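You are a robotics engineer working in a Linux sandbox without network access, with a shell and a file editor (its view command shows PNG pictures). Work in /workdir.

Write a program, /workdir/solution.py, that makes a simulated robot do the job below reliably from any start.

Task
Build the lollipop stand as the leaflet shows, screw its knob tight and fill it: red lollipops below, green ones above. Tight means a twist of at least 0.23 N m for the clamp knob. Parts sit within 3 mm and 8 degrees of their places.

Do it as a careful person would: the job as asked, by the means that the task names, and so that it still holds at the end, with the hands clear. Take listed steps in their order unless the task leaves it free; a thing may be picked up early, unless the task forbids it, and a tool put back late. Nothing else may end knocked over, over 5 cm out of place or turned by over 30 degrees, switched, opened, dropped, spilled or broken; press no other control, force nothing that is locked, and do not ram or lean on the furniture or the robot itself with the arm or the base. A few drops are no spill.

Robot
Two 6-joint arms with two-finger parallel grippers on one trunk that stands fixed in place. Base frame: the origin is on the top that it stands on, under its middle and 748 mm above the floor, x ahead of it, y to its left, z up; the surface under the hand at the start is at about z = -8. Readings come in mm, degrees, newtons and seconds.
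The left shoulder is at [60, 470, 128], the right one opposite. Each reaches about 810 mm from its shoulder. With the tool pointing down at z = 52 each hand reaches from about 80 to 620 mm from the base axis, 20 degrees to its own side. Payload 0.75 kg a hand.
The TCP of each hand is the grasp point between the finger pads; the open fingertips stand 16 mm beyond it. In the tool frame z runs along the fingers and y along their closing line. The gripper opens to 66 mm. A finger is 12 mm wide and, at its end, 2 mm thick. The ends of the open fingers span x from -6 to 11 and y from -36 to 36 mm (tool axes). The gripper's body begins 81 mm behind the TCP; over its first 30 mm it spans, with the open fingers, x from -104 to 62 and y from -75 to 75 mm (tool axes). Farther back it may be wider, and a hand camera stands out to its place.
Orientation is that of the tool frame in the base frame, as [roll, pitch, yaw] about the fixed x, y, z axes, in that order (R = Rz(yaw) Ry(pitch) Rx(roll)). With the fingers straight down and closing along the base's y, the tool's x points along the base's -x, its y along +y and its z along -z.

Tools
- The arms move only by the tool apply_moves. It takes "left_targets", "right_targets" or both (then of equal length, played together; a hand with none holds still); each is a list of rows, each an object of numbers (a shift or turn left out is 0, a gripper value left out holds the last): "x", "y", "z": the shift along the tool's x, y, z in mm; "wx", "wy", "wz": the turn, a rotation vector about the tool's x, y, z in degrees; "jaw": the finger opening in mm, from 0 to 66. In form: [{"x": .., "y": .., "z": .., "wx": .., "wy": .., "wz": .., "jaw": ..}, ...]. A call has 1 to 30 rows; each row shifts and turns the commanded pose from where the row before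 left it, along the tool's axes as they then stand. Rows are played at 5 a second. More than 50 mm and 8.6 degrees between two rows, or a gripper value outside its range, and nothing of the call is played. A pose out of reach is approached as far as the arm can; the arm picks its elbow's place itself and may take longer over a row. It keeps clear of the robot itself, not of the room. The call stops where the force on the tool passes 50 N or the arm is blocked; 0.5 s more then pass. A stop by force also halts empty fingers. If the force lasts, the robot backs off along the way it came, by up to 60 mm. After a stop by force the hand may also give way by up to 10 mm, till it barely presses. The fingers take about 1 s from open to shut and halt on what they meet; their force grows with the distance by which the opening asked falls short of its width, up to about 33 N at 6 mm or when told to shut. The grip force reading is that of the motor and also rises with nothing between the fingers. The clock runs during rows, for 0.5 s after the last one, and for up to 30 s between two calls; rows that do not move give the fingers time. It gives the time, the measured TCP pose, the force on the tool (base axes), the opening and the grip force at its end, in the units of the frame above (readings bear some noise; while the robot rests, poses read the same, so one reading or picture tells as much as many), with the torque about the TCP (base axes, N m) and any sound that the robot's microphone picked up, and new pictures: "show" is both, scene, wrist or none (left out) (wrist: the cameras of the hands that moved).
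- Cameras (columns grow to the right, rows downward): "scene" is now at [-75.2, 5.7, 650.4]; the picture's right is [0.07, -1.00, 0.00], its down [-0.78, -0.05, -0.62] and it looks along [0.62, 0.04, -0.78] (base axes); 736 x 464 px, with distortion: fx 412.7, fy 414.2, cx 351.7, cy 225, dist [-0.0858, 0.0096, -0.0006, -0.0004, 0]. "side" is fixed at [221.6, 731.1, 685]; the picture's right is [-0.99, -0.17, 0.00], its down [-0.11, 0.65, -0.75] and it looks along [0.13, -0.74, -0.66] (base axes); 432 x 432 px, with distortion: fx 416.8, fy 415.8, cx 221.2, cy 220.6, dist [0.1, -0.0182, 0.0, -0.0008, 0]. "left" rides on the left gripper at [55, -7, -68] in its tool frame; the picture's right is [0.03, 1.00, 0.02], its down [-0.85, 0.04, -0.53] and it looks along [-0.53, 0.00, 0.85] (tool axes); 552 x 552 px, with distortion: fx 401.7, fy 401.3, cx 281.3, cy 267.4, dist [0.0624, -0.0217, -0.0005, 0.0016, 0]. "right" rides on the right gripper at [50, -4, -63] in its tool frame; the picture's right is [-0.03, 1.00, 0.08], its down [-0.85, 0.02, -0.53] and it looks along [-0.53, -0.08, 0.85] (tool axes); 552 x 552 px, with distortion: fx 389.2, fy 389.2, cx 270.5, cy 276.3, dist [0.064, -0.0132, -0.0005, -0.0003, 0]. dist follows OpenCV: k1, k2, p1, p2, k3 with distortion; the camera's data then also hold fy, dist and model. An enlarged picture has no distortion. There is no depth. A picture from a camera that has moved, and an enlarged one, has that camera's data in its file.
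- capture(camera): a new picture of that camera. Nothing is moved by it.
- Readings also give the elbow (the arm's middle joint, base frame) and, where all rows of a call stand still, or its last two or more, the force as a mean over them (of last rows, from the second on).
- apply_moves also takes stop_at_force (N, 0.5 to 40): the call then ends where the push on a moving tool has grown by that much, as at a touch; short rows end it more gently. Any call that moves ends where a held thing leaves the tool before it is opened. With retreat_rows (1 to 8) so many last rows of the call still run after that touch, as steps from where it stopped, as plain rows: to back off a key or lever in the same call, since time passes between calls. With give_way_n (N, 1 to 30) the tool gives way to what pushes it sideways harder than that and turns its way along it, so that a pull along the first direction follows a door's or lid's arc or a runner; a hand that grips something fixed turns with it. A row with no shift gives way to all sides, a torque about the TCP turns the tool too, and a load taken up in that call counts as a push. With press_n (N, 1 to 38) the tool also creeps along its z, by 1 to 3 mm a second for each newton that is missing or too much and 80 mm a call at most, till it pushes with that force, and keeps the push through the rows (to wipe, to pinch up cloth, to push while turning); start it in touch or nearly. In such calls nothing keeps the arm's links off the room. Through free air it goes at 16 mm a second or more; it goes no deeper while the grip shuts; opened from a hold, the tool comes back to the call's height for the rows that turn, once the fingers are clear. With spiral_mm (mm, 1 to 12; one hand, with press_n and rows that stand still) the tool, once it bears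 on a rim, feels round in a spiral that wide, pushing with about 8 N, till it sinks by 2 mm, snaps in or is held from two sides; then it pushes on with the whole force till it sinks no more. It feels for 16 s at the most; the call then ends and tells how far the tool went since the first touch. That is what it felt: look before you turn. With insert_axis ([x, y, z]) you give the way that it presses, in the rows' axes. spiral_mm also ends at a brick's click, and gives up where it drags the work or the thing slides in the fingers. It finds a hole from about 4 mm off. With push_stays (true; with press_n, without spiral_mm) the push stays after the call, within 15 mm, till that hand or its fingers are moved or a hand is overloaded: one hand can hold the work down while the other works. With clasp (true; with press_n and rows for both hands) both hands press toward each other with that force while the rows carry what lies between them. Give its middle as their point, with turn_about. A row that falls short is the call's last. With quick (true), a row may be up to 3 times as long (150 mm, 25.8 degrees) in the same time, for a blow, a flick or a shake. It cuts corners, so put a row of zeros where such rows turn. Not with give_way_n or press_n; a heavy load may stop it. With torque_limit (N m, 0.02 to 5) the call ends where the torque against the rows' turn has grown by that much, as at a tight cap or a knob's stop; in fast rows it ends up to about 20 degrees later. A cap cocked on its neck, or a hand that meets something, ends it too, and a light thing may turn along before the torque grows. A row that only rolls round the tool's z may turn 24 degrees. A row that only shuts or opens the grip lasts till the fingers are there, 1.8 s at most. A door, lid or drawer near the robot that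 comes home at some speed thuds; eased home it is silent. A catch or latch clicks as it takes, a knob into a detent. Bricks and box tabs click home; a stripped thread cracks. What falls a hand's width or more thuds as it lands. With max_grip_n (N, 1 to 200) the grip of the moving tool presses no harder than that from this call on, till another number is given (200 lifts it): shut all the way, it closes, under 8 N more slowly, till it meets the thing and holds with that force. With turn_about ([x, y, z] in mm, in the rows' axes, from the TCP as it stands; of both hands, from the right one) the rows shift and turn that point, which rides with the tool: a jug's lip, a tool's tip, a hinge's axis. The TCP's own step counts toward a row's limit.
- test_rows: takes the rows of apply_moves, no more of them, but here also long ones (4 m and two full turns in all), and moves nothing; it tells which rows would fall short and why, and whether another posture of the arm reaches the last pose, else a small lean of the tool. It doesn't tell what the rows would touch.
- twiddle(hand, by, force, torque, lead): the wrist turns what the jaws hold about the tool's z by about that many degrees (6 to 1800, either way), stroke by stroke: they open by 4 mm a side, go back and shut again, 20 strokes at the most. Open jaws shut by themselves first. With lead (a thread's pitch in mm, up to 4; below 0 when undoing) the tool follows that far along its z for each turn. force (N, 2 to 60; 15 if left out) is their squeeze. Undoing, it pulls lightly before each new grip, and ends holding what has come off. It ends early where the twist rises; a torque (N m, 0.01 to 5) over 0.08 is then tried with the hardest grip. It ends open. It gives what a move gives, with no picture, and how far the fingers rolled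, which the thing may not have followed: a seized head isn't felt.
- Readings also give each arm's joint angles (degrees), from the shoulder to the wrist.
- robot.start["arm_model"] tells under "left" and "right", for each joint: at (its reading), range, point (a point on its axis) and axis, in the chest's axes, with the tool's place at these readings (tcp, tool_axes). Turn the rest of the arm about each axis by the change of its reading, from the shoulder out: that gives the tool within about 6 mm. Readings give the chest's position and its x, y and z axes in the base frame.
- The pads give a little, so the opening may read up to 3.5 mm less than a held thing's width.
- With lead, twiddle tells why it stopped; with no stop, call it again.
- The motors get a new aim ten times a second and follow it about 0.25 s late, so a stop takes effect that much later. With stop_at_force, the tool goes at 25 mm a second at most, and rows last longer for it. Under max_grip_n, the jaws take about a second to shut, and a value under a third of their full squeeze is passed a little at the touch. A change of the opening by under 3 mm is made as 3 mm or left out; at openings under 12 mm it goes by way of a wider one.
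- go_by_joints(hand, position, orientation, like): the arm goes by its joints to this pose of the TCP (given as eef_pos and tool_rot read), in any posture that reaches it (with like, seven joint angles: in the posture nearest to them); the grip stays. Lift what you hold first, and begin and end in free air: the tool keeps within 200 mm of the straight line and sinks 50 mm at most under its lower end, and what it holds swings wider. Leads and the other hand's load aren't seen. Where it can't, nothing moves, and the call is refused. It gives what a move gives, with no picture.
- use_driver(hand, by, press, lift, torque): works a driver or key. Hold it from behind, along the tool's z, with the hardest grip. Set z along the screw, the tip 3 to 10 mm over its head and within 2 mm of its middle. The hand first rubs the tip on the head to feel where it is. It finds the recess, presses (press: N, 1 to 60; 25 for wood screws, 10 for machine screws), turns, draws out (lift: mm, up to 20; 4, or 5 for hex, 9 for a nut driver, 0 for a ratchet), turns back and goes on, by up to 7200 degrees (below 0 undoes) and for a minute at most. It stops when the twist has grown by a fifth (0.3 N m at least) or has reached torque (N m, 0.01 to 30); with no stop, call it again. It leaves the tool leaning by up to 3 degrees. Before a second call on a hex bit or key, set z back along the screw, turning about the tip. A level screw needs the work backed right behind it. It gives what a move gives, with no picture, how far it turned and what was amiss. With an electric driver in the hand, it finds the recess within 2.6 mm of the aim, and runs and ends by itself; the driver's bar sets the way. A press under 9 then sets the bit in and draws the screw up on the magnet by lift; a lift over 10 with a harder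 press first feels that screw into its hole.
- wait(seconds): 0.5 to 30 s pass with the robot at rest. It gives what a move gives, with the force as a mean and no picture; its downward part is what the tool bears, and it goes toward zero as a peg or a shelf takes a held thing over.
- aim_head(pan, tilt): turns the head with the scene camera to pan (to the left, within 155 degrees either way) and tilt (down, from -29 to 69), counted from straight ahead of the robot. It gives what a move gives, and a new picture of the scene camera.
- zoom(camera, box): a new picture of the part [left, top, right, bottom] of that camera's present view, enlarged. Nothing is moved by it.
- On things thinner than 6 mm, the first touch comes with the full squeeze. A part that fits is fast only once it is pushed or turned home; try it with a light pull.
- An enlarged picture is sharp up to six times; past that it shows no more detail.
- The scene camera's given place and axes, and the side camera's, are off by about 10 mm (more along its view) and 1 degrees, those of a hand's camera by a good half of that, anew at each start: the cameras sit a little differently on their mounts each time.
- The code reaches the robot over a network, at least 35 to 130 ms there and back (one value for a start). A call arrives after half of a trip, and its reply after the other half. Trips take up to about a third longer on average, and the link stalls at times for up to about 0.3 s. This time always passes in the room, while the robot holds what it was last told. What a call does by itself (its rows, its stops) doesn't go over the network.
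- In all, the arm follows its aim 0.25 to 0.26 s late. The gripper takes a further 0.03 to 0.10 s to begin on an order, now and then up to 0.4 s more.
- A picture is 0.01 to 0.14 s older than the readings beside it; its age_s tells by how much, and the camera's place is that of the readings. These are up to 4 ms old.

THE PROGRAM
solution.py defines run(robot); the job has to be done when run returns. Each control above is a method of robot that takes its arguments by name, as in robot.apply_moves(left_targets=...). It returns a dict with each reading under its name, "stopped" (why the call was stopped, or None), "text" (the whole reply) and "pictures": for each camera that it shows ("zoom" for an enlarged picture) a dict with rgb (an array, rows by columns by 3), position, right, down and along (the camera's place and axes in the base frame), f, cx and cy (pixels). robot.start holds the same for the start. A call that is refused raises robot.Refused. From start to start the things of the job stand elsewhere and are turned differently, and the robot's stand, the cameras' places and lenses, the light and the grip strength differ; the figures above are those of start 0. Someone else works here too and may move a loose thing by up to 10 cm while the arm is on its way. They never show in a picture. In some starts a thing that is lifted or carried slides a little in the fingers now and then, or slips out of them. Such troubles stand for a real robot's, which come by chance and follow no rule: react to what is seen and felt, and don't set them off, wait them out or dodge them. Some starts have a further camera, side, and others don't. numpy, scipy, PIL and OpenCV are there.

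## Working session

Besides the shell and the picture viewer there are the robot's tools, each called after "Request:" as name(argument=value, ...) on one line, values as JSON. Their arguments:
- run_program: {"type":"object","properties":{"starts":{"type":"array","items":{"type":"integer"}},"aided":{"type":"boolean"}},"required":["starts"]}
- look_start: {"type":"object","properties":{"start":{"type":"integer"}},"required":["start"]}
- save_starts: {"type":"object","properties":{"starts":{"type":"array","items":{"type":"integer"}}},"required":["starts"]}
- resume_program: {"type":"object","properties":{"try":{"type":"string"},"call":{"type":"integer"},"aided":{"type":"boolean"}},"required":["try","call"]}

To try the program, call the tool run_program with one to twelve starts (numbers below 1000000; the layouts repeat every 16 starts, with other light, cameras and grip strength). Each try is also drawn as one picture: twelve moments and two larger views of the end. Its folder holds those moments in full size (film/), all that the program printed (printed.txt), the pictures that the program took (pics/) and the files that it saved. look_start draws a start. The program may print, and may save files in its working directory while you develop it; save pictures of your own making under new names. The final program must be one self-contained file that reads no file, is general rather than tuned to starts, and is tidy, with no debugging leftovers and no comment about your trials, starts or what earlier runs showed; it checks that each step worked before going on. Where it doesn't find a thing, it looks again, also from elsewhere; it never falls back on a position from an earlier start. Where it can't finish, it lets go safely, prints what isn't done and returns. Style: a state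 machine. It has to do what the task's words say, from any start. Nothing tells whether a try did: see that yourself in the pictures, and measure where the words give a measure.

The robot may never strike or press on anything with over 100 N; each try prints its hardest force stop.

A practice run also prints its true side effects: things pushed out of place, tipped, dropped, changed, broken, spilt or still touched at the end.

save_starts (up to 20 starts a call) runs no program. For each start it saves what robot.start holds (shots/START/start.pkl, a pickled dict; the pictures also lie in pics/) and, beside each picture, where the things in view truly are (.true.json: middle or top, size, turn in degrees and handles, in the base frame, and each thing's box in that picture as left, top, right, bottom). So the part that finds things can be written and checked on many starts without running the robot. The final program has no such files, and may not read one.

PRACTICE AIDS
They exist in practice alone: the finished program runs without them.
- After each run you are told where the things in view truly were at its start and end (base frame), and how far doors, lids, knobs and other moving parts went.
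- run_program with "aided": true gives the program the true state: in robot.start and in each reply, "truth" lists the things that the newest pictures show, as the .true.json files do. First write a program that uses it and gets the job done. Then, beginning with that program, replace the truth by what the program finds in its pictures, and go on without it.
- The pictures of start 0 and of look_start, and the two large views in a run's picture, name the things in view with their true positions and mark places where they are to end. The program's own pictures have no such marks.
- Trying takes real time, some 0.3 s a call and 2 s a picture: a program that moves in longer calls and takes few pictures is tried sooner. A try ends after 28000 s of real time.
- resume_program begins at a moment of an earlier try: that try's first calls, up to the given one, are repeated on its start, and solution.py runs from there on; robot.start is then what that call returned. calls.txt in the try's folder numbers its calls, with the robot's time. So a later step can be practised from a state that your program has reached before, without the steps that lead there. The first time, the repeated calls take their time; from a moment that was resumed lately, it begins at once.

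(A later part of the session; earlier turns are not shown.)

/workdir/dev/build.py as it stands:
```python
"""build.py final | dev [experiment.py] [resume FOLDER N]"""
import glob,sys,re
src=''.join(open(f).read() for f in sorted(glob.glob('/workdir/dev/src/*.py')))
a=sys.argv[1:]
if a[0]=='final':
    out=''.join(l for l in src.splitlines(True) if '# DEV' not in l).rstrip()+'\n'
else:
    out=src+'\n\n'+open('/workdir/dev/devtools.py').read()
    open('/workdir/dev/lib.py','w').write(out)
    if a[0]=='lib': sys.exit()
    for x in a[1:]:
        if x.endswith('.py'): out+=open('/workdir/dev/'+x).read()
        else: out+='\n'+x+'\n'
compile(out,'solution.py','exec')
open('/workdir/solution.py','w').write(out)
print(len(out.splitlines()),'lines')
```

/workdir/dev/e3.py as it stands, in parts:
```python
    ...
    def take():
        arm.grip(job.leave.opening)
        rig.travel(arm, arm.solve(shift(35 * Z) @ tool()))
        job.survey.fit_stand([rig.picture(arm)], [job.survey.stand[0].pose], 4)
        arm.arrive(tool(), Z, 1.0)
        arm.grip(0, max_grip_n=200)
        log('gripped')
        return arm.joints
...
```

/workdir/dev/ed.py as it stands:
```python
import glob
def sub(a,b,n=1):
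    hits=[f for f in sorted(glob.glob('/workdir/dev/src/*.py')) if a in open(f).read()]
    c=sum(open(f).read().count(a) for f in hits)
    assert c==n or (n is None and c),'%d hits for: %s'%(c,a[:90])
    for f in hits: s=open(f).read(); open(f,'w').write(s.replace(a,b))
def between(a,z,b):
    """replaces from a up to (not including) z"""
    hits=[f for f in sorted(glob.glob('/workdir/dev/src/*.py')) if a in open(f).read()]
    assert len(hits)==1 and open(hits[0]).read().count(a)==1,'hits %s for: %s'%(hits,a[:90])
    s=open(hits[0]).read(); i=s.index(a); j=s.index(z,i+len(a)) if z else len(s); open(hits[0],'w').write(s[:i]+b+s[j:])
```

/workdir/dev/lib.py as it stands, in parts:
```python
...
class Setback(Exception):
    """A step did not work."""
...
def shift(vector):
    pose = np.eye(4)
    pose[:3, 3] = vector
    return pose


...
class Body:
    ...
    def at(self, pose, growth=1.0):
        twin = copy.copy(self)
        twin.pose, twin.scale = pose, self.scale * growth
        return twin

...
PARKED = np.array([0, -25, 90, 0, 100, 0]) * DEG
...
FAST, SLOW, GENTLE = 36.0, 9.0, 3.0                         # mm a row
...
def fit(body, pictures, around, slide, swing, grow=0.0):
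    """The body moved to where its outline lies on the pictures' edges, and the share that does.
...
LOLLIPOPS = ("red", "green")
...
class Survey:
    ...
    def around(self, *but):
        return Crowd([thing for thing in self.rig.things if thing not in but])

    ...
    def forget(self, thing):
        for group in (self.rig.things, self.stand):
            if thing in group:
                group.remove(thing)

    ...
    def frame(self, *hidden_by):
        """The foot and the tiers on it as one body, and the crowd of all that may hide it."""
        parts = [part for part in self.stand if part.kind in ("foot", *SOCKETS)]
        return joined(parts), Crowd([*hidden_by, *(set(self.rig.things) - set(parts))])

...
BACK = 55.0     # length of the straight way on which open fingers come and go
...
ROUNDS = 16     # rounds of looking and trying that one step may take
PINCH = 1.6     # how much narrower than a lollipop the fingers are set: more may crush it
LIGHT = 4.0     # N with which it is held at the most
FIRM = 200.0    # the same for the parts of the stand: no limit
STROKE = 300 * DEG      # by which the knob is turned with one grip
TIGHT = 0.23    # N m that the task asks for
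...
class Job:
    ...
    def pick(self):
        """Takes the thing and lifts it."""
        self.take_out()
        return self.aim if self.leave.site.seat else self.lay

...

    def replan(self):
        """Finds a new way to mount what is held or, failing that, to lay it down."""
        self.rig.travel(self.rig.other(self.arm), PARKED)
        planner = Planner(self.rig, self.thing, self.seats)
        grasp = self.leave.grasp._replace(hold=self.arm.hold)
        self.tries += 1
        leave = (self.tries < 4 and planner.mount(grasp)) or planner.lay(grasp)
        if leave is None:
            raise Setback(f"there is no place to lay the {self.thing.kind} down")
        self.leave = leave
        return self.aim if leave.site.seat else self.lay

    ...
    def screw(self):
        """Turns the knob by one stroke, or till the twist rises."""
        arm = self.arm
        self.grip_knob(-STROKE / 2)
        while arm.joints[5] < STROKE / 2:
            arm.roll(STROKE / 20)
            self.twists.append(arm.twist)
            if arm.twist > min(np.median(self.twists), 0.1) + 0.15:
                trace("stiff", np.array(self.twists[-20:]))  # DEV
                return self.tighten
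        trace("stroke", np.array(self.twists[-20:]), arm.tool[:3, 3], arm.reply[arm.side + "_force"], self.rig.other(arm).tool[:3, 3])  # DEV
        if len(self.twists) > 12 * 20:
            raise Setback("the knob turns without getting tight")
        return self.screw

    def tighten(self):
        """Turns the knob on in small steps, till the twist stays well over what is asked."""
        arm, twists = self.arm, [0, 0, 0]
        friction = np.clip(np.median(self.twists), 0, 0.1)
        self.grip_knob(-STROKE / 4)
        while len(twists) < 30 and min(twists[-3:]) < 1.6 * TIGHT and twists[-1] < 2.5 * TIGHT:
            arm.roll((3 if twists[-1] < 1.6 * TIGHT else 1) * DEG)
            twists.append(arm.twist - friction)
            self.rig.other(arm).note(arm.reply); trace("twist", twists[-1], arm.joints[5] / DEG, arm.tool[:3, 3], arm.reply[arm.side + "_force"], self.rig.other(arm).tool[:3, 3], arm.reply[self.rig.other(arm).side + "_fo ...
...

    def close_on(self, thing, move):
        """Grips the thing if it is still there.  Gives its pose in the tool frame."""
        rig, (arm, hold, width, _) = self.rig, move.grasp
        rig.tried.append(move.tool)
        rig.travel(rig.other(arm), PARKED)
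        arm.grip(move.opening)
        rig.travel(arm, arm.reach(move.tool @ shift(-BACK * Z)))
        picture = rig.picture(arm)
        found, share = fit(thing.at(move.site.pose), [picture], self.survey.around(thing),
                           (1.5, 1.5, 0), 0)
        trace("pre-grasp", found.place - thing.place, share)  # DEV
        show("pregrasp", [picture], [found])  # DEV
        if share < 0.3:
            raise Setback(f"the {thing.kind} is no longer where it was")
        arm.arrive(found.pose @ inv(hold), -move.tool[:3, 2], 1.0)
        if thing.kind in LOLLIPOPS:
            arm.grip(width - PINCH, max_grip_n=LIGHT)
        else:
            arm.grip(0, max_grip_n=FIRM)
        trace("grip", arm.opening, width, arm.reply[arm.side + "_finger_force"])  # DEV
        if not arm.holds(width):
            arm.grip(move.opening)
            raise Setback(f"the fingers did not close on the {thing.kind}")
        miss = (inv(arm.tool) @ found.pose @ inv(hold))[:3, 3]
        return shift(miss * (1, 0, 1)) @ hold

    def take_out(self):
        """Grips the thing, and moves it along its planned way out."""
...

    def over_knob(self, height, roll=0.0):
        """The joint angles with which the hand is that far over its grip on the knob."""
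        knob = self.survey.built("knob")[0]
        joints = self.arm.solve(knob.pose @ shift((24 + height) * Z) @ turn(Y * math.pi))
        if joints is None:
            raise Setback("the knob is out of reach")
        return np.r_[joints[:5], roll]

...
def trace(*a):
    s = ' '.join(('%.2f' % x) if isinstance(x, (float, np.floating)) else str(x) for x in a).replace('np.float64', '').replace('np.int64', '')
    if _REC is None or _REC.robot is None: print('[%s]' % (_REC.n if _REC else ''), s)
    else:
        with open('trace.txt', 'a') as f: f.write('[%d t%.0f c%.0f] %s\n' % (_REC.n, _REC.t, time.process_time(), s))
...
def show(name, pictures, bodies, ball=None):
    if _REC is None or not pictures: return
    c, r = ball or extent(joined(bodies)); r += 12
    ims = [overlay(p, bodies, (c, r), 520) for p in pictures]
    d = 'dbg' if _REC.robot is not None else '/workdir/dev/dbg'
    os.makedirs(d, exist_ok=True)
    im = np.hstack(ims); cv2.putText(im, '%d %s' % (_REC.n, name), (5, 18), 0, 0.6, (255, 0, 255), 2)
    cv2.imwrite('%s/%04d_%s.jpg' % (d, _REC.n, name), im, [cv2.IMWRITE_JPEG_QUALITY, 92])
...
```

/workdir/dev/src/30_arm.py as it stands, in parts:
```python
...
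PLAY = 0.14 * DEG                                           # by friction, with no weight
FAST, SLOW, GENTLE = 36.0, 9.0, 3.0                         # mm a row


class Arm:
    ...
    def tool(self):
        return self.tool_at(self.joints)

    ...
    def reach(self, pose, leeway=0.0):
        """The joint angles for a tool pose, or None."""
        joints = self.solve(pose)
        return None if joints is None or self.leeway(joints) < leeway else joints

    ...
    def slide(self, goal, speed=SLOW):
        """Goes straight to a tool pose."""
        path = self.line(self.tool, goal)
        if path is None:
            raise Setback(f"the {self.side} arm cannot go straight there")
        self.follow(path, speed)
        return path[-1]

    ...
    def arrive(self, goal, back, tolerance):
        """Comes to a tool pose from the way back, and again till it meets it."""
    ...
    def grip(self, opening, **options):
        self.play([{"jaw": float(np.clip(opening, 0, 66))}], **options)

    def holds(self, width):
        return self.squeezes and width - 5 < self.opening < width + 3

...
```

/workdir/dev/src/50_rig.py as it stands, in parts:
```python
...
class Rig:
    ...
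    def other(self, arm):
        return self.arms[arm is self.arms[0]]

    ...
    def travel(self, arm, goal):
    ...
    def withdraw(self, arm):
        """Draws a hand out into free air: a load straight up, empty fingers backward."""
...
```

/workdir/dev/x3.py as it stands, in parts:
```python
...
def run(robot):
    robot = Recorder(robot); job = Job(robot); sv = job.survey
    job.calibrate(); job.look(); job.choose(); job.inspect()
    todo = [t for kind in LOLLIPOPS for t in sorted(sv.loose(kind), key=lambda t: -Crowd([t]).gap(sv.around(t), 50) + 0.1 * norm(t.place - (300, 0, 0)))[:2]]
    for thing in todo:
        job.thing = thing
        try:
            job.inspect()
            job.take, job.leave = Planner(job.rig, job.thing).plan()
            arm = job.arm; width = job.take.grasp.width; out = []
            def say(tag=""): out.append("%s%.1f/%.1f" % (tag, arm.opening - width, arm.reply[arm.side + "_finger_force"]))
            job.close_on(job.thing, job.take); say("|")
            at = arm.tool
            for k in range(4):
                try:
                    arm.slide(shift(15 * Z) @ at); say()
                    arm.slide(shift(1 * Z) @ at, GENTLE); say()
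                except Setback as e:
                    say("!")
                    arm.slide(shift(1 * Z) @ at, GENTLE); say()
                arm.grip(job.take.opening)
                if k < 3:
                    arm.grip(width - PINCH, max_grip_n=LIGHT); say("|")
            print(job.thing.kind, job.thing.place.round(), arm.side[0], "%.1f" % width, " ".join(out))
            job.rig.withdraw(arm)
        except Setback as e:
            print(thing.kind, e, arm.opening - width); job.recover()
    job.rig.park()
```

```bash
cd /workdir/dev; cat > e.py <<'E'
from ed import *
sub('''    def holds(self, width):
''','''    def narrow(self, opening):
        """Closes to the opening without bearing down on what the fingers may touch there.

        They do so when they halt wider than they were asked to, so the last 3 mm, which are the
        least that they move, are asked for as less."""
        self.grip(opening + 3, max_grip_n=FIRM)
        self.grip(self.opening - 2.2)

    def clasp(self, width):
        """Takes a soft thing.  Under a force limit the fingers shut in jumps, and hunt harshly for
        the force unless a jump ends 2 to 3 mm inside the thing.  So they feel for it first."""
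        self.narrow(width + 3)
        for _ in range(7):
            if self.squeezes:
                break
            self.grip(self.opening + 5)
            self.narrow(self.opening - 6)
        else:
            return
        trace("  touch", self.opening - width, self.reply[self.side + "_finger_force"])  # DEV
        self.grip(self.opening + 5)
        self.grip(0, max_grip_n=LIGHT)

    def holds(self, width):
''')
between('''PINCH = 1.6''','STROKE = 300','')
sub('''FAST, SLOW, GENTLE = 36.0, 9.0, 3.0                         # mm a row
''','''FAST, SLOW, GENTLE = 36.0, 9.0, 3.0                         # mm a row
LIGHT, FIRM = 3.4, 200.0                                    # limits of the grip, in N
''')
between('''    def close_on(self, thing, move):''','''    def over_knob''','''    def approach(self, thing, move):
        """Brings the open fingers round the thing if it is still there.  Gives its pose."""
        rig, arm = self.rig, move.grasp.arm
        rig.tried.append(move.tool)
        rig.travel(rig.other(arm), PARKED)
        arm.grip(move.opening)
        rig.travel(arm, arm.reach(move.tool @ shift(-BACK * Z)))
        picture = rig.picture(arm)
        found, share = fit(thing.at(move.site.pose), [picture], self.survey.around(thing),
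                           (1.5, 1.5, 0), 0)
        trace("pre-grasp", found.place - thing.place, share)  # DEV
        show("pregrasp", [picture], [found])  # DEV
        if share < 0.2:
            raise Setback(f"the {thing.kind} is no longer where it was")
        arm.arrive(found.pose @ inv(move.grasp.hold), -move.tool[:3, 2], 1.0)
        return found.pose

    def close_on(self, thing, move):
        """Grips the thing.  Gives its pose in the tool frame."""
        arm, hold, width, _ = move.grasp
        pose = self.approach(thing, move)
        if thing.kind in LOLLIPOPS:
            arm.clasp(width)
        else:
            arm.grip(0, max_grip_n=FIRM)
        trace("grip", arm.opening, width, arm.reply[arm.side + "_finger_force"])  # DEV
        if not arm.holds(width):
            arm.grip(move.opening)
            raise Setback(f"the fingers did not close on the {thing.kind}")
        miss = (inv(arm.tool) @ pose @ inv(hold))[:3, 3]
        return shift(miss * (1, 0, 1)) @ hold

''')
between('''        self.take_out()
        return self.aim''','''    def replan''','''        arm = self.arm
        arm.hold = self.close_on(self.thing, self.take)
        arm.load, self.tries = self.thing, 0
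        self.survey.forget(self.thing)
        gripped = arm.tool
        for step in self.take.site.way:
            arm.slide(shift(step) @ gripped)
        return self.aim if self.leave.site.seat else self.lay

    def drag(self):
        """Draws a lollipop whose head no hand can get at away, its stick loose in the fingers."""
        arm, way = self.arm, shift(self.take.site.way[0])
        self.approach(self.thing, self.take)
        arm.narrow(self.take.grasp.width + 2.5)
        arm.slide(way @ arm.tool, GENTLE)
        self.thing.pose = way @ self.thing.pose
        arm.grip(self.take.opening)
        self.rig.withdraw(arm)
        return self.look

''')
E
python3 e.py; sed -i 's/arm.grip(width - PINCH, max_grip_n=LIGHT); say("|")/arm.clasp(width); say("|")/' x3.py; grep -n "def withdraw" -A32 src/50_rig.py; python3 build.py dev x3.py
```

```text
90:    def withdraw(self, arm):
91-        """Draws a hand out into free air: a load straight up, empty fingers backward."""
92-        way, obstacles = Z if arm.load else -arm.tool[:3, 2], self.obstacles(arm)
93-        goal, widest = None, self.clearance(arm, arm.joints, obstacles)
94-        for length in range(10, 170, 10):
95-            pose = shift(length * way) @ arm.tool
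96-            joints = arm.reach(pose, -2 * DEG)
97-            if joints is None or widest >= BERTH:
98-                break
99-            room = self.clearance(arm, joints, obstacles)
100-            if room > widest:
101-                goal, widest = pose, room
102-            elif room < min(widest - 1, 1):
103-                break
104-        if goal is not None:
105-            arm.slide(goal)
106-
107-    def park(self):
108-        for arm in sorted(self.arms, key=lambda arm: -arm.tool[2, 3]):
109-            self.travel(arm, PARKED)
110-
111-    def developed(self, data, arm):
112-        """A picture just taken by a hand's camera or, with no arm, by the head's."""
113-        screens = arm.bodies()[:2] if arm else []
114-        screens += [body for other in self.arms if other is not arm for body in other.bodies()]
115-        return Picture(data, arm.tool @ arm.camera if arm else self.head.pose, screens, arm)
116-
117-    def picture(self, arm=None):
118-        name = arm.side if arm else "scene"
119-        return self.developed(self.robot.capture(camera=name)["pictures"][name], arm)
120-
121-    def close_up(self, place, radius, arm=None):
122-        """A new, enlarged picture of a ball round the place."""
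2466 lines
```

Request:
run_program(starts=[119,162,15,163], aided=true)

```text
start 119: the program ran to its end; ended at 585 s after 446 calls; force stops 0; side effects: ls red broken; picture: runs/061_start119/film.png
truly, at the start (base frame, mm): large tier middle [157.0, 258.0, 9.0], turned 68.0 degrees; small tier middle [284.0, -103.0, 9.0], turned -99.0 degrees; spacer sleeve middle [307.0, -244.0, 16.0], turned 158.0 degrees; red lollipop middle [404.0, 244.0, 22.0], turned -49.0 degrees; green lollipop middle [359.0, 86.0, 3.0], turned 37.0 degrees; green lollipop middle [369.0, 479.0, 3.0], turned -77.0 degrees; red lollipop middle [464.0, 319.0, 3.0], turned -117.0 degrees; green lollipop middle [86.0, -43.0, 3.0], turned 24.0 degrees; red lollipop middle [371.0, 66.0, 9.0], turned -73.0 degrees; green lollipop middle [392.0, -253.0, 3.0], turned 154.0 degrees; red lollipop middle [263.0, -352.0, 3.0], turned -124.0 degrees; clamp knob middle [193.0, -109.0, 9.0], turned 174.0 degrees; lollipop stand foot middle [277.0, 44.0, 74.0], turned -124.0 degrees; lollipop holder middle [415.0, -163.0, 18.0], turned -70.0 degrees; lollipop holder middle [374.0, 254.0, 14.0], turned -85.0 degrees; leaflet middle [634.0, 155.0, 133.0], turned -81.0 degrees
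truly, at the end (base frame, mm): large tier middle [157.0, 258.0, 9.0], turned 68.0 degrees; small tier middle [284.0, -103.0, 9.0], turned -99.0 degrees; spacer sleeve middle [307.0, -244.0, 16.0], turned 158.0 degrees; red lollipop middle [404.0, 244.0, 22.0], turned -49.0 degrees; green lollipop middle [359.0, 86.0, 3.0], turned 37.0 degrees; green lollipop middle [369.0, 480.0, 3.0], turned -77.0 degrees; red lollipop middle [464.0, 319.0, 3.0], turned -117.0 degrees; green lollipop middle [88.0, -40.0, 3.0], turned 28.0 degrees; red lollipop middle [371.0, 66.0, 9.0], turned -72.0 degrees; green lollipop middle [392.0, -253.0, 3.0], turned 154.0 degrees; red lollipop middle [265.0, -354.0, 3.0], turned -124.0 degrees; clamp knob middle [193.0, -109.0, 9.0], turned 174.0 degrees; lollipop holder middle [374.0, 254.0, 14.0], turned -85.0 degrees
red [ 288. -371.    7.] r 25.6 |-0.6/2.5 -0.6/2.6 -0.6/2.4 |-3.8/1.9 -3.8/3.8 -3.8/3.6 |-3.8/2.9 -3.8/2.4 -3.8/2.4 |-3.2/1.5 -3.2/1.6 -3.2/1.2
red [396.  77.   8.] l 25.1 |1.2/2.5 1.0/2.5 1.0/2.4 |0.6/3.4 0.6/3.1 0.6/2.9 |1.2/1.9 -0.5/2.7 -0.5/2.1 |-0.1/3.0 -0.3/2.2 -0.3/3.1
green the right arm stopped: stopped in row 1 (right hand): the held thing left the tool; the commanded pose is now the measured one -0.20683461380457757
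green [388. 493.   6.] l 25.1 |1.0/2.4 1.0/2.6 1.0/2.8 |1.2/3.4 1.2/2.3 1.2/2.6 |-0.3/3.3 -0.1/2.8 -0.1/3.1 |-0.7/8.6 -0.1/2.8 -0.1/2.3

start 162: the program ran to its end; ended at 418 s after 307 calls; force stops 0; side effects: none; picture: runs/061_start162/film.png
truly, at the start (base frame, mm): large tier middle [182.0, 131.0, 12.0], turned 129.0 degrees; small tier middle [255.0, -385.0, 12.0], turned -47.0 degrees; spacer sleeve middle [501.0, -366.0, 19.0], turned -92.0 degrees; red lollipop middle [494.0, 165.0, 6.0], turned -38.0 degrees; green lollipop middle [406.0, -46.0, 6.0], turned 27.0 degrees; green lollipop middle [329.0, 47.0, 6.0], turned 69.0 degrees; red lollipop middle [454.0, 124.0, 6.0], turned -59.0 degrees; green lollipop middle [122.0, -100.0, 6.0], turned -139.0 degrees; red lollipop middle [416.0, -297.0, 6.0], turned -108.0 degrees; green lollipop middle [134.0, -284.0, 6.0], turned 78.0 degrees; red lollipop middle [240.0, -240.0, 6.0], turned -150.0 degrees; clamp knob middle [131.0, -308.0, 12.0], turned -178.0 degrees; lollipop holder middle [386.0, 101.0, 20.0], turned -62.0 degrees; lollipop stand foot middle [276.0, -119.0, 78.0], turned -87.0 degrees; lollipop holder middle [371.0, -335.0, 16.0], turned -80.0 degrees; leaflet middle [627.0, -94.0, 122.0], turned -76.0 degrees
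truly, at the end (base frame, mm): large tier middle [182.0, 131.0, 12.0], turned 129.0 degrees; small tier middle [255.0, -385.0, 12.0], turned -47.0 degrees; spacer sleeve middle [501.0, -366.0, 19.0], turned -92.0 degrees; red lollipop middle [494.0, 165.0, 6.0], turned -38.0 degrees; green lollipop middle [406.0, -46.0, 6.0], turned 27.0 degrees; green lollipop middle [327.0, 47.0, 6.0], turned 69.0 degrees; red lollipop middle [454.0, 124.0, 6.0], turned -58.0 degrees; green lollipop middle [120.0, -99.0, 6.0], turned -139.0 degrees; red lollipop middle [416.0, -297.0, 6.0], turned -108.0 degrees; green lollipop middle [134.0, -284.0, 6.0], turned 78.0 degrees; red lollipop middle [240.0, -240.0, 6.0], turned -149.0 degrees; clamp knob middle [131.0, -308.0, 12.0], turned -178.0 degrees; lollipop holder middle [371.0, -335.0, 16.0], turned -80.0 degrees
red the left arm stopped: stopped in row 1 (left hand): the held thing left the tool; the commanded pose is now the measured one 1.6722087859897208
red the right arm stopped: stopped in row 1 (right hand): the held thing left the tool; the commanded pose is now the measured one -0.3447343222886552
green the right arm stopped: stopped in row 1 (right hand): the held thing left the tool; the commanded pose is now the measured one -0.24473432228865732
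green the left arm stopped: stopped in row 1 (left hand): the held thing left the tool; the commanded pose is now the measured one 1.4722087859897286

start 15: the program ran to its end; ended at 606 s after 486 calls; force stops 0; side effects: ls red broken; picture: runs/061_start15/film.png
truly, at the start (base frame, mm): large tier middle [200.0, 268.0, 5.0], turned 4.0 degrees; small tier middle [161.0, -309.0, 5.0], turned 132.0 degrees; spacer sleeve middle [336.0, -159.0, 11.0], turned 108.0 degrees; red lollipop middle [363.0, 407.0, -1.0], turned -32.0 degrees; green lollipop middle [272.0, 424.0, -1.0], turned -100.0 degrees; green lollipop middle [480.0, 32.0, 3.0], turned -99.0 degrees; red lollipop middle [145.0, 111.0, -1.0], turned -161.0 degrees; green lollipop middle [464.0, -189.0, -1.0], turned 43.0 degrees; red lollipop middle [497.0, -97.0, -1.0], turned 139.0 degrees; green lollipop middle [164.0, -204.0, -1.0], turned -71.0 degrees; red lollipop middle [462.0, 151.0, -1.0], turned -47.0 degrees; clamp knob middle [226.0, -61.0, 5.0], turned 134.0 degrees; lollipop holder middle [404.0, 298.0, 12.0], turned -76.0 degrees; lollipop stand foot middle [287.0, 93.0, 66.0], turned -132.0 degrees; lollipop holder middle [390.0, -100.0, 9.0], turned -85.0 degrees; leaflet middle [646.0, 156.0, 126.0], turned -79.0 degrees
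truly, at the end (base frame, mm): large tier middle [200.0, 268.0, 5.0], turned 4.0 degrees; small tier middle [161.0, -309.0, 5.0], turned 132.0 degrees; spacer sleeve middle [336.0, -159.0, 11.0], turned 108.0 degrees; red lollipop middle [363.0, 407.0, -1.0], turned -32.0 degrees; green lollipop middle [272.0, 424.0, -1.0], turned -100.0 degrees; green lollipop middle [479.0, 32.0, 3.0], turned -99.0 degrees; red lollipop middle [146.0, 109.0, -1.0], turned -159.0 degrees; green lollipop middle [464.0, -189.0, -1.0], turned 43.0 degrees; red lollipop middle [497.0, -97.0, -1.0], turned 139.0 degrees; green lollipop middle [165.0, -202.0, -1.0], turned -71.0 degrees; red lollipop middle [463.0, 152.0, -1.0], turned -47.0 degrees; clamp knob middle [226.0, -61.0, 5.0], turned 134.0 degrees; lollipop holder middle [404.0, 298.0, 12.0], turned -76.0 degrees
red [146. 143.   3.] l 24.4 |-0.3/3.4 -0.3/3.4 -0.3/2.7 |-0.3/3.1 -0.3/3.1 -0.3/3.2 |0.8/1.7 0.1/2.0 0.1/1.9 |-0.6/3.5 -0.6/3.4 -0.6/3.3
red [440. 136.   3.] l 24.2 |-0.7/7.8 -3.5/3.1 -3.5/3.2 |-3.1/1.8 -3.1/1.8 -3.1/1.8 |-3.8/3.1 -3.8/2.8 -3.8/2.6 |-3.1/1.3 -3.1/1.6 -3.1/1.7
green the left arm stopped: stopped in row 1 (left hand): the held thing left the tool; the commanded pose is now the measured one -0.39757450968680885
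green [ 183. -180.    4.] r 24.2 |-1.1/2.9 -1.1/3.5 -1.1/3.0 |-1.1/3.6 -1.1/3.4 -1.1/3.9 |-1.1/2.8 -1.1/3.4 -1.1/3.3 |-0.7/2.4 -0.7/2.1 -0.7/2.4

start 163: the program crashed; ended at 287 s after 230 calls; force stops 0; side effects: none; picture: runs/061_start163/film.png
truly, at the start (base frame, mm): large tier middle [135.0, 247.0, 8.0], turned -16.0 degrees; small tier middle [233.0, -121.0, 8.0], turned -7.0 degrees; spacer sleeve middle [93.0, -101.0, 14.0], turned 22.0 degrees; red lollipop middle [392.0, 321.0, 2.0], turned 33.0 degrees; green lollipop middle [110.0, 56.0, 2.0], turned 149.0 degrees; green lollipop middle [359.0, 204.0, 9.0], turned 115.0 degrees; red lollipop middle [331.0, 5.0, 2.0], turned -107.0 degrees; green lollipop middle [251.0, -306.0, 2.0], turned -153.0 degrees; red lollipop middle [425.0, 81.0, 2.0], turned -92.0 degrees; green lollipop middle [373.0, -307.0, 2.0], turned -117.0 degrees; red lollipop middle [171.0, -382.0, 6.0], turned 163.0 degrees; clamp knob middle [397.0, -91.0, 8.0], turned -134.0 degrees; lollipop stand foot middle [237.0, 30.0, 67.0], turned -42.0 degrees; lollipop holder middle [335.0, -171.0, 12.0], turned -86.0 degrees; lollipop holder middle [361.0, 257.0, 12.0], turned -69.0 degrees; leaflet middle [594.0, 57.0, 120.0], turned -86.0 degrees
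truly, at the end (base frame, mm): large tier middle [135.0, 247.0, 8.0], turned -16.0 degrees; small tier middle [233.0, -121.0, 8.0], turned -7.0 degrees; spacer sleeve middle [93.0, -101.0, 14.0], turned 22.0 degrees; red lollipop middle [392.0, 321.0, 2.0], turned 33.0 degrees; green lollipop middle [110.0, 56.0, 2.0], turned 149.0 degrees; green lollipop middle [359.0, 204.0, 9.0], turned 115.0 degrees; red lollipop middle [331.0, 5.0, 2.0], turned -107.0 degrees; green lollipop middle [251.0, -306.0, 2.0], turned -153.0 degrees; red lollipop middle [425.0, 82.0, 2.0], turned -91.0 degrees; green lollipop middle [373.0, -307.0, 2.0], turned -117.0 degrees; red lollipop middle [171.0, -382.0, 6.0], turned 163.0 degrees; clamp knob middle [397.0, -91.0, 8.0], turned -134.0 degrees; lollipop holder middle [335.0, -171.0, 12.0], turned -86.0 degrees; lollipop stand foot middle [237.0, 30.0, 67.0], turned -42.0 degrees; lollipop holder middle [361.0, 257.0, 12.0], turned -69.0 degrees
red [453.  89.   5.] l 23.6 |-0.3/3.4 -0.3/3.0 -0.5/3.1 |-1.1/3.7 -1.3/3.7 -1.3/3.8 |-0.5/3.8 -0.5/4.0 -0.5/4.1 |-0.5/4.1 -0.5/3.6 -0.5/3.9
Traceback (most recent call last):
  File "solution.py", line 2447, in run
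    job.take, job.leave = Planner(job.rig, job.thing).plan()
    ^^^^^^^^^^^^^^^^^^^
TypeError: cannot unpack non-iterable NoneType object
```

```bash
cd /workdir/dev; ls; wc -l src/*; ls ../runs | tail -20
```

```text
a.txt
b.txt
ba.pkl
build.py
calls.py
cam.py
dbg
devtools.py
e.py
e1.py
e2.py
e3.py
ed.py
gr.py
kin.py
lag.pkl
lib.py
ls_truth.py
m.png
mont.py
moves.pkl
old
oor.py
pic.py
res.sh
res2.sh
rp.py
sm.py
src
t1.py
t10.py
t10b.py
t11.py
t12.py
t13.py
t14.py
t15.py
t16.py
t17.py
t18.py
t19.py
t2.py
t20.py
t21.py
t22.py
t23.py
t24.py
t25.py
t26.py
t27.py
t28.py
t29.py
t3.py
t30.py
t31.py
t32.py
t33.py
t34.py
t35.py
t36.py
t37.py
t38.py
t39.py
t4.py
t40.py
t41.py
t42.py
t43.py
t44.py
t45.py
t46.py
t47.py
t48.py
t49.py
t5.py
t50.py
t51.py
t52.py
t53.py
t6.py
t7.py
t8.py
t9.py
t9b.py
tr.py
tt.sh
x1.py
x2.py
x3.py
x_g.py
x_head.py
x_p.py
    29 src/00_head.py
   201 src/10_geometry.py
    99 src/20_shapes.py
   264 src/30_arm.py
   120 src/40_pictures.py
   179 src/45_fit.py
   157 src/50_rig.py
   137 src/60_calibration.py
   420 src/70_survey.py
   221 src/80_planner.py
   481 src/90_job.py
  2308 total
047_start15
047_start162
047_start166
048_start166
049_start119
050_start119
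051_start119
052_start119
053_start119
054_start119
055_start119
056_start119
057_start166
058_start166
059_start119
060_start119
061_start119
061_start15
061_start162
061_start163
```

```bash
cd /workdir/dev; cat src/00_head.py src/30_arm.py
```

```text
"""Builds the lollipop stand, screws its knob tight and fills it with lollipops.

The robot first calibrates its joints and cameras on the lollipop heads.  It then keeps a
model of the table, in which every thing is a few convex solids.  The same solids are fitted
to the pictures, tell what hides what, and keep the arms clear.  The class Job at the end of
the file is the state machine.  Lengths are in mm, angles in radians, poses 4 x 4 matrices.
"""
import copy
import functools
import itertools
import math
from collections import Counter, namedtuple

import cv2
import numpy as np
from numpy.linalg import inv, norm
from scipy.optimize import nnls
from scipy.spatial import ConvexHull
from scipy.spatial.transform import Rotation

DEG = math.pi / 180
X, Y, Z = np.eye(3)
RANDOM = np.random.default_rng(0)


class Setback(Exception):
    """A step did not work."""


# -------------------------------------------------------------------------------- arms

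UPPER_ARM = np.array([59.55, 0, 300])
FOREARM, HAND = 300.0, 199.7
LOWEST = np.array([-120, -75, 20, -170, 14, -170]) * DEG
HIGHEST = np.array([120, 66, 170, 170, 122, 170]) * DEG
PARKED = np.array([0, -25, 90, 0, 100, 0]) * DEG
SAG = np.array([0, 0.145, 0.11, 0.53, 0.16, 1.0]) * DEG     # for each N m of weight
DRAG = np.array([0, 0.085, 0.062, 0.05, 0.06, 0]) * DEG     # by friction, for each N m
PLAY = 0.14 * DEG                                           # by friction, with no weight
FAST, SLOW, GENTLE = 36.0, 9.0, 3.0                         # mm a row
LIGHT, FIRM = 3.4, 200.0                                    # limits of the grip, in N


class Arm:
    """One arm.  Its joint angles and poses are the true ones, as far as calibration knows."""

    def __init__(self, robot, side):
        self.robot, self.side = robot, side
        self.nominal = shift([60, 470 if side == "left" else -470, 127.9])
        self.shoulder = self.nominal    # the readings keep to the nominal one
        self.signs = np.array([-1, 1, 1, -1, 1, -1]) if side == "left" else np.ones(6)
        self.error = np.zeros(6)        # true joint angles less those read
        self.trim = np.zeros(6)         # what the motors have lately fallen short by
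        self.command = None             # the pose the motors aim at, where that is known
        self.load = self.hold = None    # the body in the fingers, and its pose in the tool frame
        self.note(robot.start)
        self.lens = Picture(robot.start["pictures"][side])
        self.camera = inv(self.tool) @ self.lens.pose

    def note(self, reply):
        pose = shift(reply[self.side + "_eef_pos"])
        pose[:3, :3] = Rotation.from_euler("xyz", reply[self.side + "_tool_rot"], True).as_matrix()
        self.read = np.delete(reply[self.side + "_joint angles"], 2) * self.signs * DEG
        finer = self.solve(self.shoulder @ inv(self.nominal) @ pose)
        if finer is not None and abs(finer - self.read).max() < DEG:
            self.read = finer
        self.opening = reply[self.side + "_grip_width"]
        self.squeezes = reply[self.side + "_finger_force"] > 0.7
        self.reply = reply

    @property
    def joints(self):
        return self.read + self.error

    @property
    def tool(self):
        return self.tool_at(self.joints)

    def frames(self, joints):
        """The pose of the link behind each joint."""
        frames, pose = [], self.shoulder
        steps = (0, 0, UPPER_ARM, FOREARM * Z, 0, 0)
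        for step, axis, value in zip(steps, (Z, Y, Y, Z, Y, Z), joints):
            link = turn(axis * value)
            link[:3, 3] = step
            pose = pose @ link
            frames.append(pose)
        return frames

    def tool_at(self, joints):
        return self.frames(joints)[5] @ shift(HAND * Z)

    def solve(self, pose):
        pose = inv(self.shoulder) @ pose
        wrist = pose[:3, 3] - HAND * pose[:3, 2]
        upper, crook = norm(UPPER_ARM), math.atan2(UPPER_ARM[0], UPPER_ARM[2])
        cosine = (wrist @ wrist - upper ** 2 - FOREARM ** 2) / (2 * upper * FOREARM)
        if abs(cosine) > 1:
            return None
        waist, bend = math.atan2(wrist[1], wrist[0]), math.acos(cosine)
        lean = (math.atan2(math.hypot(wrist[0], wrist[1]), wrist[2])
                - math.atan2(FOREARM * math.sin(bend), upper + FOREARM * cosine))
        rest = turn(-Y * (lean + bend)) @ turn(-Z * waist) @ pose
        return np.array([waist, lean - crook, bend + crook, math.atan2(rest[1, 2], rest[0, 2]),
                         math.atan2(math.hypot(rest[0, 2], rest[1, 2]), rest[2, 2]),
                         math.atan2(rest[2, 1], -rest[2, 0])])

    def leeway(self, joints):
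        """How far the nearest joint limit is."""
        return min((joints - self.error - LOWEST).min(), (HIGHEST - joints + self.error).min())

    def reach(self, pose, leeway=0.0):
        """The joint angles for a tool pose, or None."""
        joints = self.solve(pose)
        return None if joints is None or self.leeway(joints) < leeway else joints

    def bodies(self, joints=None, opening=None):
        """The hand, its fingers and camera, the forearm and the upper arm."""
        frames = self.frames(self.joints if joints is None else joints)
        tool = frames[5] @ shift(HAND * Z)
        half = Y * (self.opening if opening is None else opening) / 2
        return [Body("left finger", tool @ shift(half)), Body("right finger", tool @ shift(-half)),
                Body("hand", tool), Body("camera", tool @ self.camera),
                Body("forearm", frames[2]), Body("upper arm", frames[1])]

    def carried(self, joints=None):
        """The load as a list of bodies."""
        tool = self.tool if joints is None else self.tool_at(joints)
        return [self.load.at(tool @ self.hold)] if self.load else []

    def weight(self, joints):
        """The torque of the arm's own weight at each joint, in N m."""
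        frames = self.frames(joints)
        masses = ((1, 0.79, (22, 0, 207)), (2, 0.32, (0, 0, 106)), (3, 0.41, (0, 0, -49)),
                  (4, 0.115, (0, 0, 47)), (5, 0.84, (-17, 0, 102)))
        torques = []
        for joint, (frame, axis) in enumerate(zip(frames, (2, 1, 1, 2, 1, 2))):
            lever = sum(mass * (put(frames[link], np.array(middle)) - frame[:3, 3])
                        for link, mass, middle in masses if link >= joint)
            torques.append(9.81e-3 * (frame[1, axis] * lever[0] - frame[0, axis] * lever[1]))
        return np.array(torques)

    def play(self, rows, **options):
        """Plays rows.  After a stop it is no longer known where the motors aim."""
        for first in range(0, len(rows), 30):
            targets = {self.side + "_targets": rows[first:first + 30]}
            self.note(self.robot.apply_moves(**targets, **options))
            if self.reply["stopped"] or "out of reach" in self.reply["text"]:
                self.command = None
                why = self.reply["stopped"] or "a pose is out of its reach"
                raise Setback(f"the {self.side} arm stopped: {why}")
            if self.load and not self.squeezes:
                self.command = None
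                raise Setback(f"the {self.side} fingers no longer feel the {self.load.kind}")

    def allows(self, path):
        """Whether the robot's own check lets the arm go through the joint angles."""
        lengths = np.cumsum([0, *norm(np.diff(path, axis=0), axis=1)])
        stations = np.array([np.interp(np.linspace(0, lengths[-1], 30), lengths, column)
                             for column in np.transpose(path)]).T
        rows, _ = rows_through(self.command, [self.aim(joints) for joints in stations])
        reply = self.robot.test_rows(**{self.side + "_targets": rows})
        trace("  oracle", reply["text"][-220:]) if "fall short" in reply["text"] else 0  # DEV
        return "fall short" not in reply["text"]

    def anchor(self):
        """In free air: makes the motors aim at a known pose, where the arm is."""
        self.trim = np.zeros(6)
        aim = self.aim(self.joints)
        pose = self.nominal @ inv(self.shoulder) @ aim
        turns = Rotation.from_matrix(pose[:3, :3]).as_euler("xyz", True)
        self.note(self.robot.go_by_joints(
            hand=self.side, position=pose[:3, 3].tolist(), orientation=turns.tolist(),
            like=np.insert(self.read * self.signs / DEG, 2, 0).tolist()))
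        self.command = aim

    def follow(self, path, speed):
        """Goes through the joint angles, leading each joint by its sag and its friction."""
        dense = np.vstack([np.linspace(a, b, math.ceil(abs(b - a).max() / (3 * DEG)), False)
                           for a, b in zip(path, path[1:])] + [path[-1]])
        poses = [self.tool_at(joints) for joints in dense]
        lengths = [max(norm(b[:3, 3] - a[:3, 3]), 230 * norm(b[:3, :3] - a[:3, :3]), 250 * swing)
                   for a, b, swing in zip(poses, poses[1:], abs(np.diff(dense, axis=0)).max(1))]
        lengths = np.cumsum([0] + lengths)
        count = math.ceil(lengths[-1] / speed) + 2
        strides = np.cumsum([min(k + 1, count - k, 3) for k in range(count)])
        stations = np.array([np.interp(strides / strides[-1] * lengths[-1], lengths, column)
                             for column in dense.T]).T
        ways = np.clip(np.diff(stations, axis=0, prepend=dense[:1]) / (0.01 * DEG), -1, 1)
        known = self.command is not None
        aims = [self.command if known else self.aim(self.joints)]
        for joints, way in zip(stations, ways):
            aims += poses_between(aims[-1], self.aim(joints, way), 48, 8.4 * DEG)
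        rows, aim = rows_through(aims[0], aims[1:])
        self.play(rows + [{"x": 0}])
        self.command = aim if known else None

    def aim(self, joints, way=0):
        """The pose that the motors must aim at for the joints to get there, each going its way."""
        weight = self.weight(joints)
        lead = self.trim - SAG * weight + (PLAY + DRAG * abs(weight)) * way
        return self.tool_at(joints - self.error + lead)

    def line(self, start, goal, leeway=-3 * DEG):
        """Joint angles along the straight way between two tool poses, or None."""
        path = [self.reach(pose, leeway) for pose in (start, *poses_between(start, goal, 8, 4 * DEG))]
        if any(joints is None for joints in path) or abs(np.diff(path, axis=0)).max() > 25 * DEG:
            return None
        return path

    def slide(self, goal, speed=SLOW):
        """Goes straight to a tool pose."""
        path = self.line(self.tool, goal)
        if path is None:
            raise Setback(f"the {self.side} arm cannot go straight there")
        self.follow(path, speed)
        return path[-1]

    def settle(self, goal, speed=SLOW):
        """Goes straight to a tool pose in free air, and learns what it falls short by."""
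        wanted = self.slide(goal, speed)
        self.trim = np.clip(self.trim + 0.7 * (wanted - self.joints), -1.5 * DEG, 1.5 * DEG)

    def arrive(self, goal, back, tolerance):
        """Comes to a tool pose from the way back, and again till it meets it."""
        self.settle(shift(10 * back) @ goal)
        for limit in (tolerance, tolerance, 1.5 * tolerance, 3.5):
            self.settle(goal, GENTLE)
            miss = self.tool[:3, 3] - goal[:3, 3]
            trace("  arrive", miss, turn_of(self.tool @ inv(goal)) / DEG)  # DEV
            if norm(miss - 0.5 * (miss @ back) * back) < limit:
                return
            self.slide(shift(8 * back) @ goal)
        raise Setback(f"the {self.side} hand does not get to its place")

    def grip(self, opening, **options):
        self.play([{"jaw": float(np.clip(opening, 0, 66))}], **options)

    def narrow(self, opening):
        """Closes to the opening without bearing down on what the fingers may touch there.

        They do so when they halt wider than they were asked to, so the last 3 mm, which are the
        least that they move, are asked for as less."""
        self.grip(opening + 3, max_grip_n=FIRM)
        self.grip(self.opening - 2.2)

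    def clasp(self, width):
        """Takes a soft thing.  Under a force limit the fingers shut in jumps, and hunt harshly for
        the force unless a jump ends 2 to 3 mm inside the thing.  So they feel for it first."""
        self.narrow(width + 3)
        for _ in range(7):
            if self.squeezes:
                break
            self.grip(self.opening + 5)
            self.narrow(self.opening - 6)
        else:
            return
        trace("  touch", self.opening - width, self.reply[self.side + "_finger_force"])  # DEV
        self.grip(self.opening + 5)
        self.grip(0, max_grip_n=LIGHT)

    def holds(self, width):
        return self.squeezes and width - 5 < self.opening < width + 3

    def roll(self, turned):
        """Turns the last joint alone."""
        rows, self.command = rows_through(self.command, [self.command @ turn(Z * turned)])
        self.play(rows)

    @property
    def twist(self):
        """The torque against a roll to the right, with the wrist's own friction, in N m."""
        return -self.tool_at(self.read)[:3, 2] @ self.reply[self.side + "_ft_torque"]


def poses_between(start, goal, stride, swing):
    """Poses along the straight way after the start, no farther apart than stride and swing."""
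    step = np.r_[goal[:3, 3] - start[:3, 3], turn_of(goal @ inv(start))]
    count = math.ceil(max(norm(step[:3]) / stride, norm(step[3:]) / swing, 1))
    return [nudged(start, step * (k + 1) / count) for k in range(count)]


def rows_through(aim, poses):
    """Rows from the aim through the poses, rounded as the robot rounds them, and their end."""
    rows = []
    for pose in poses:
        move = inv(aim) @ pose
        step, swing = move[:3, 3].round(1), (turn_of(move) / DEG).round(2)
        aim = aim @ shift(step) @ turn(swing * DEG)
        rows.append(dict(zip(("x", "y", "z", "wx", "wy", "wz"), np.r_[step, swing].tolist())))
    return rows, aim
```

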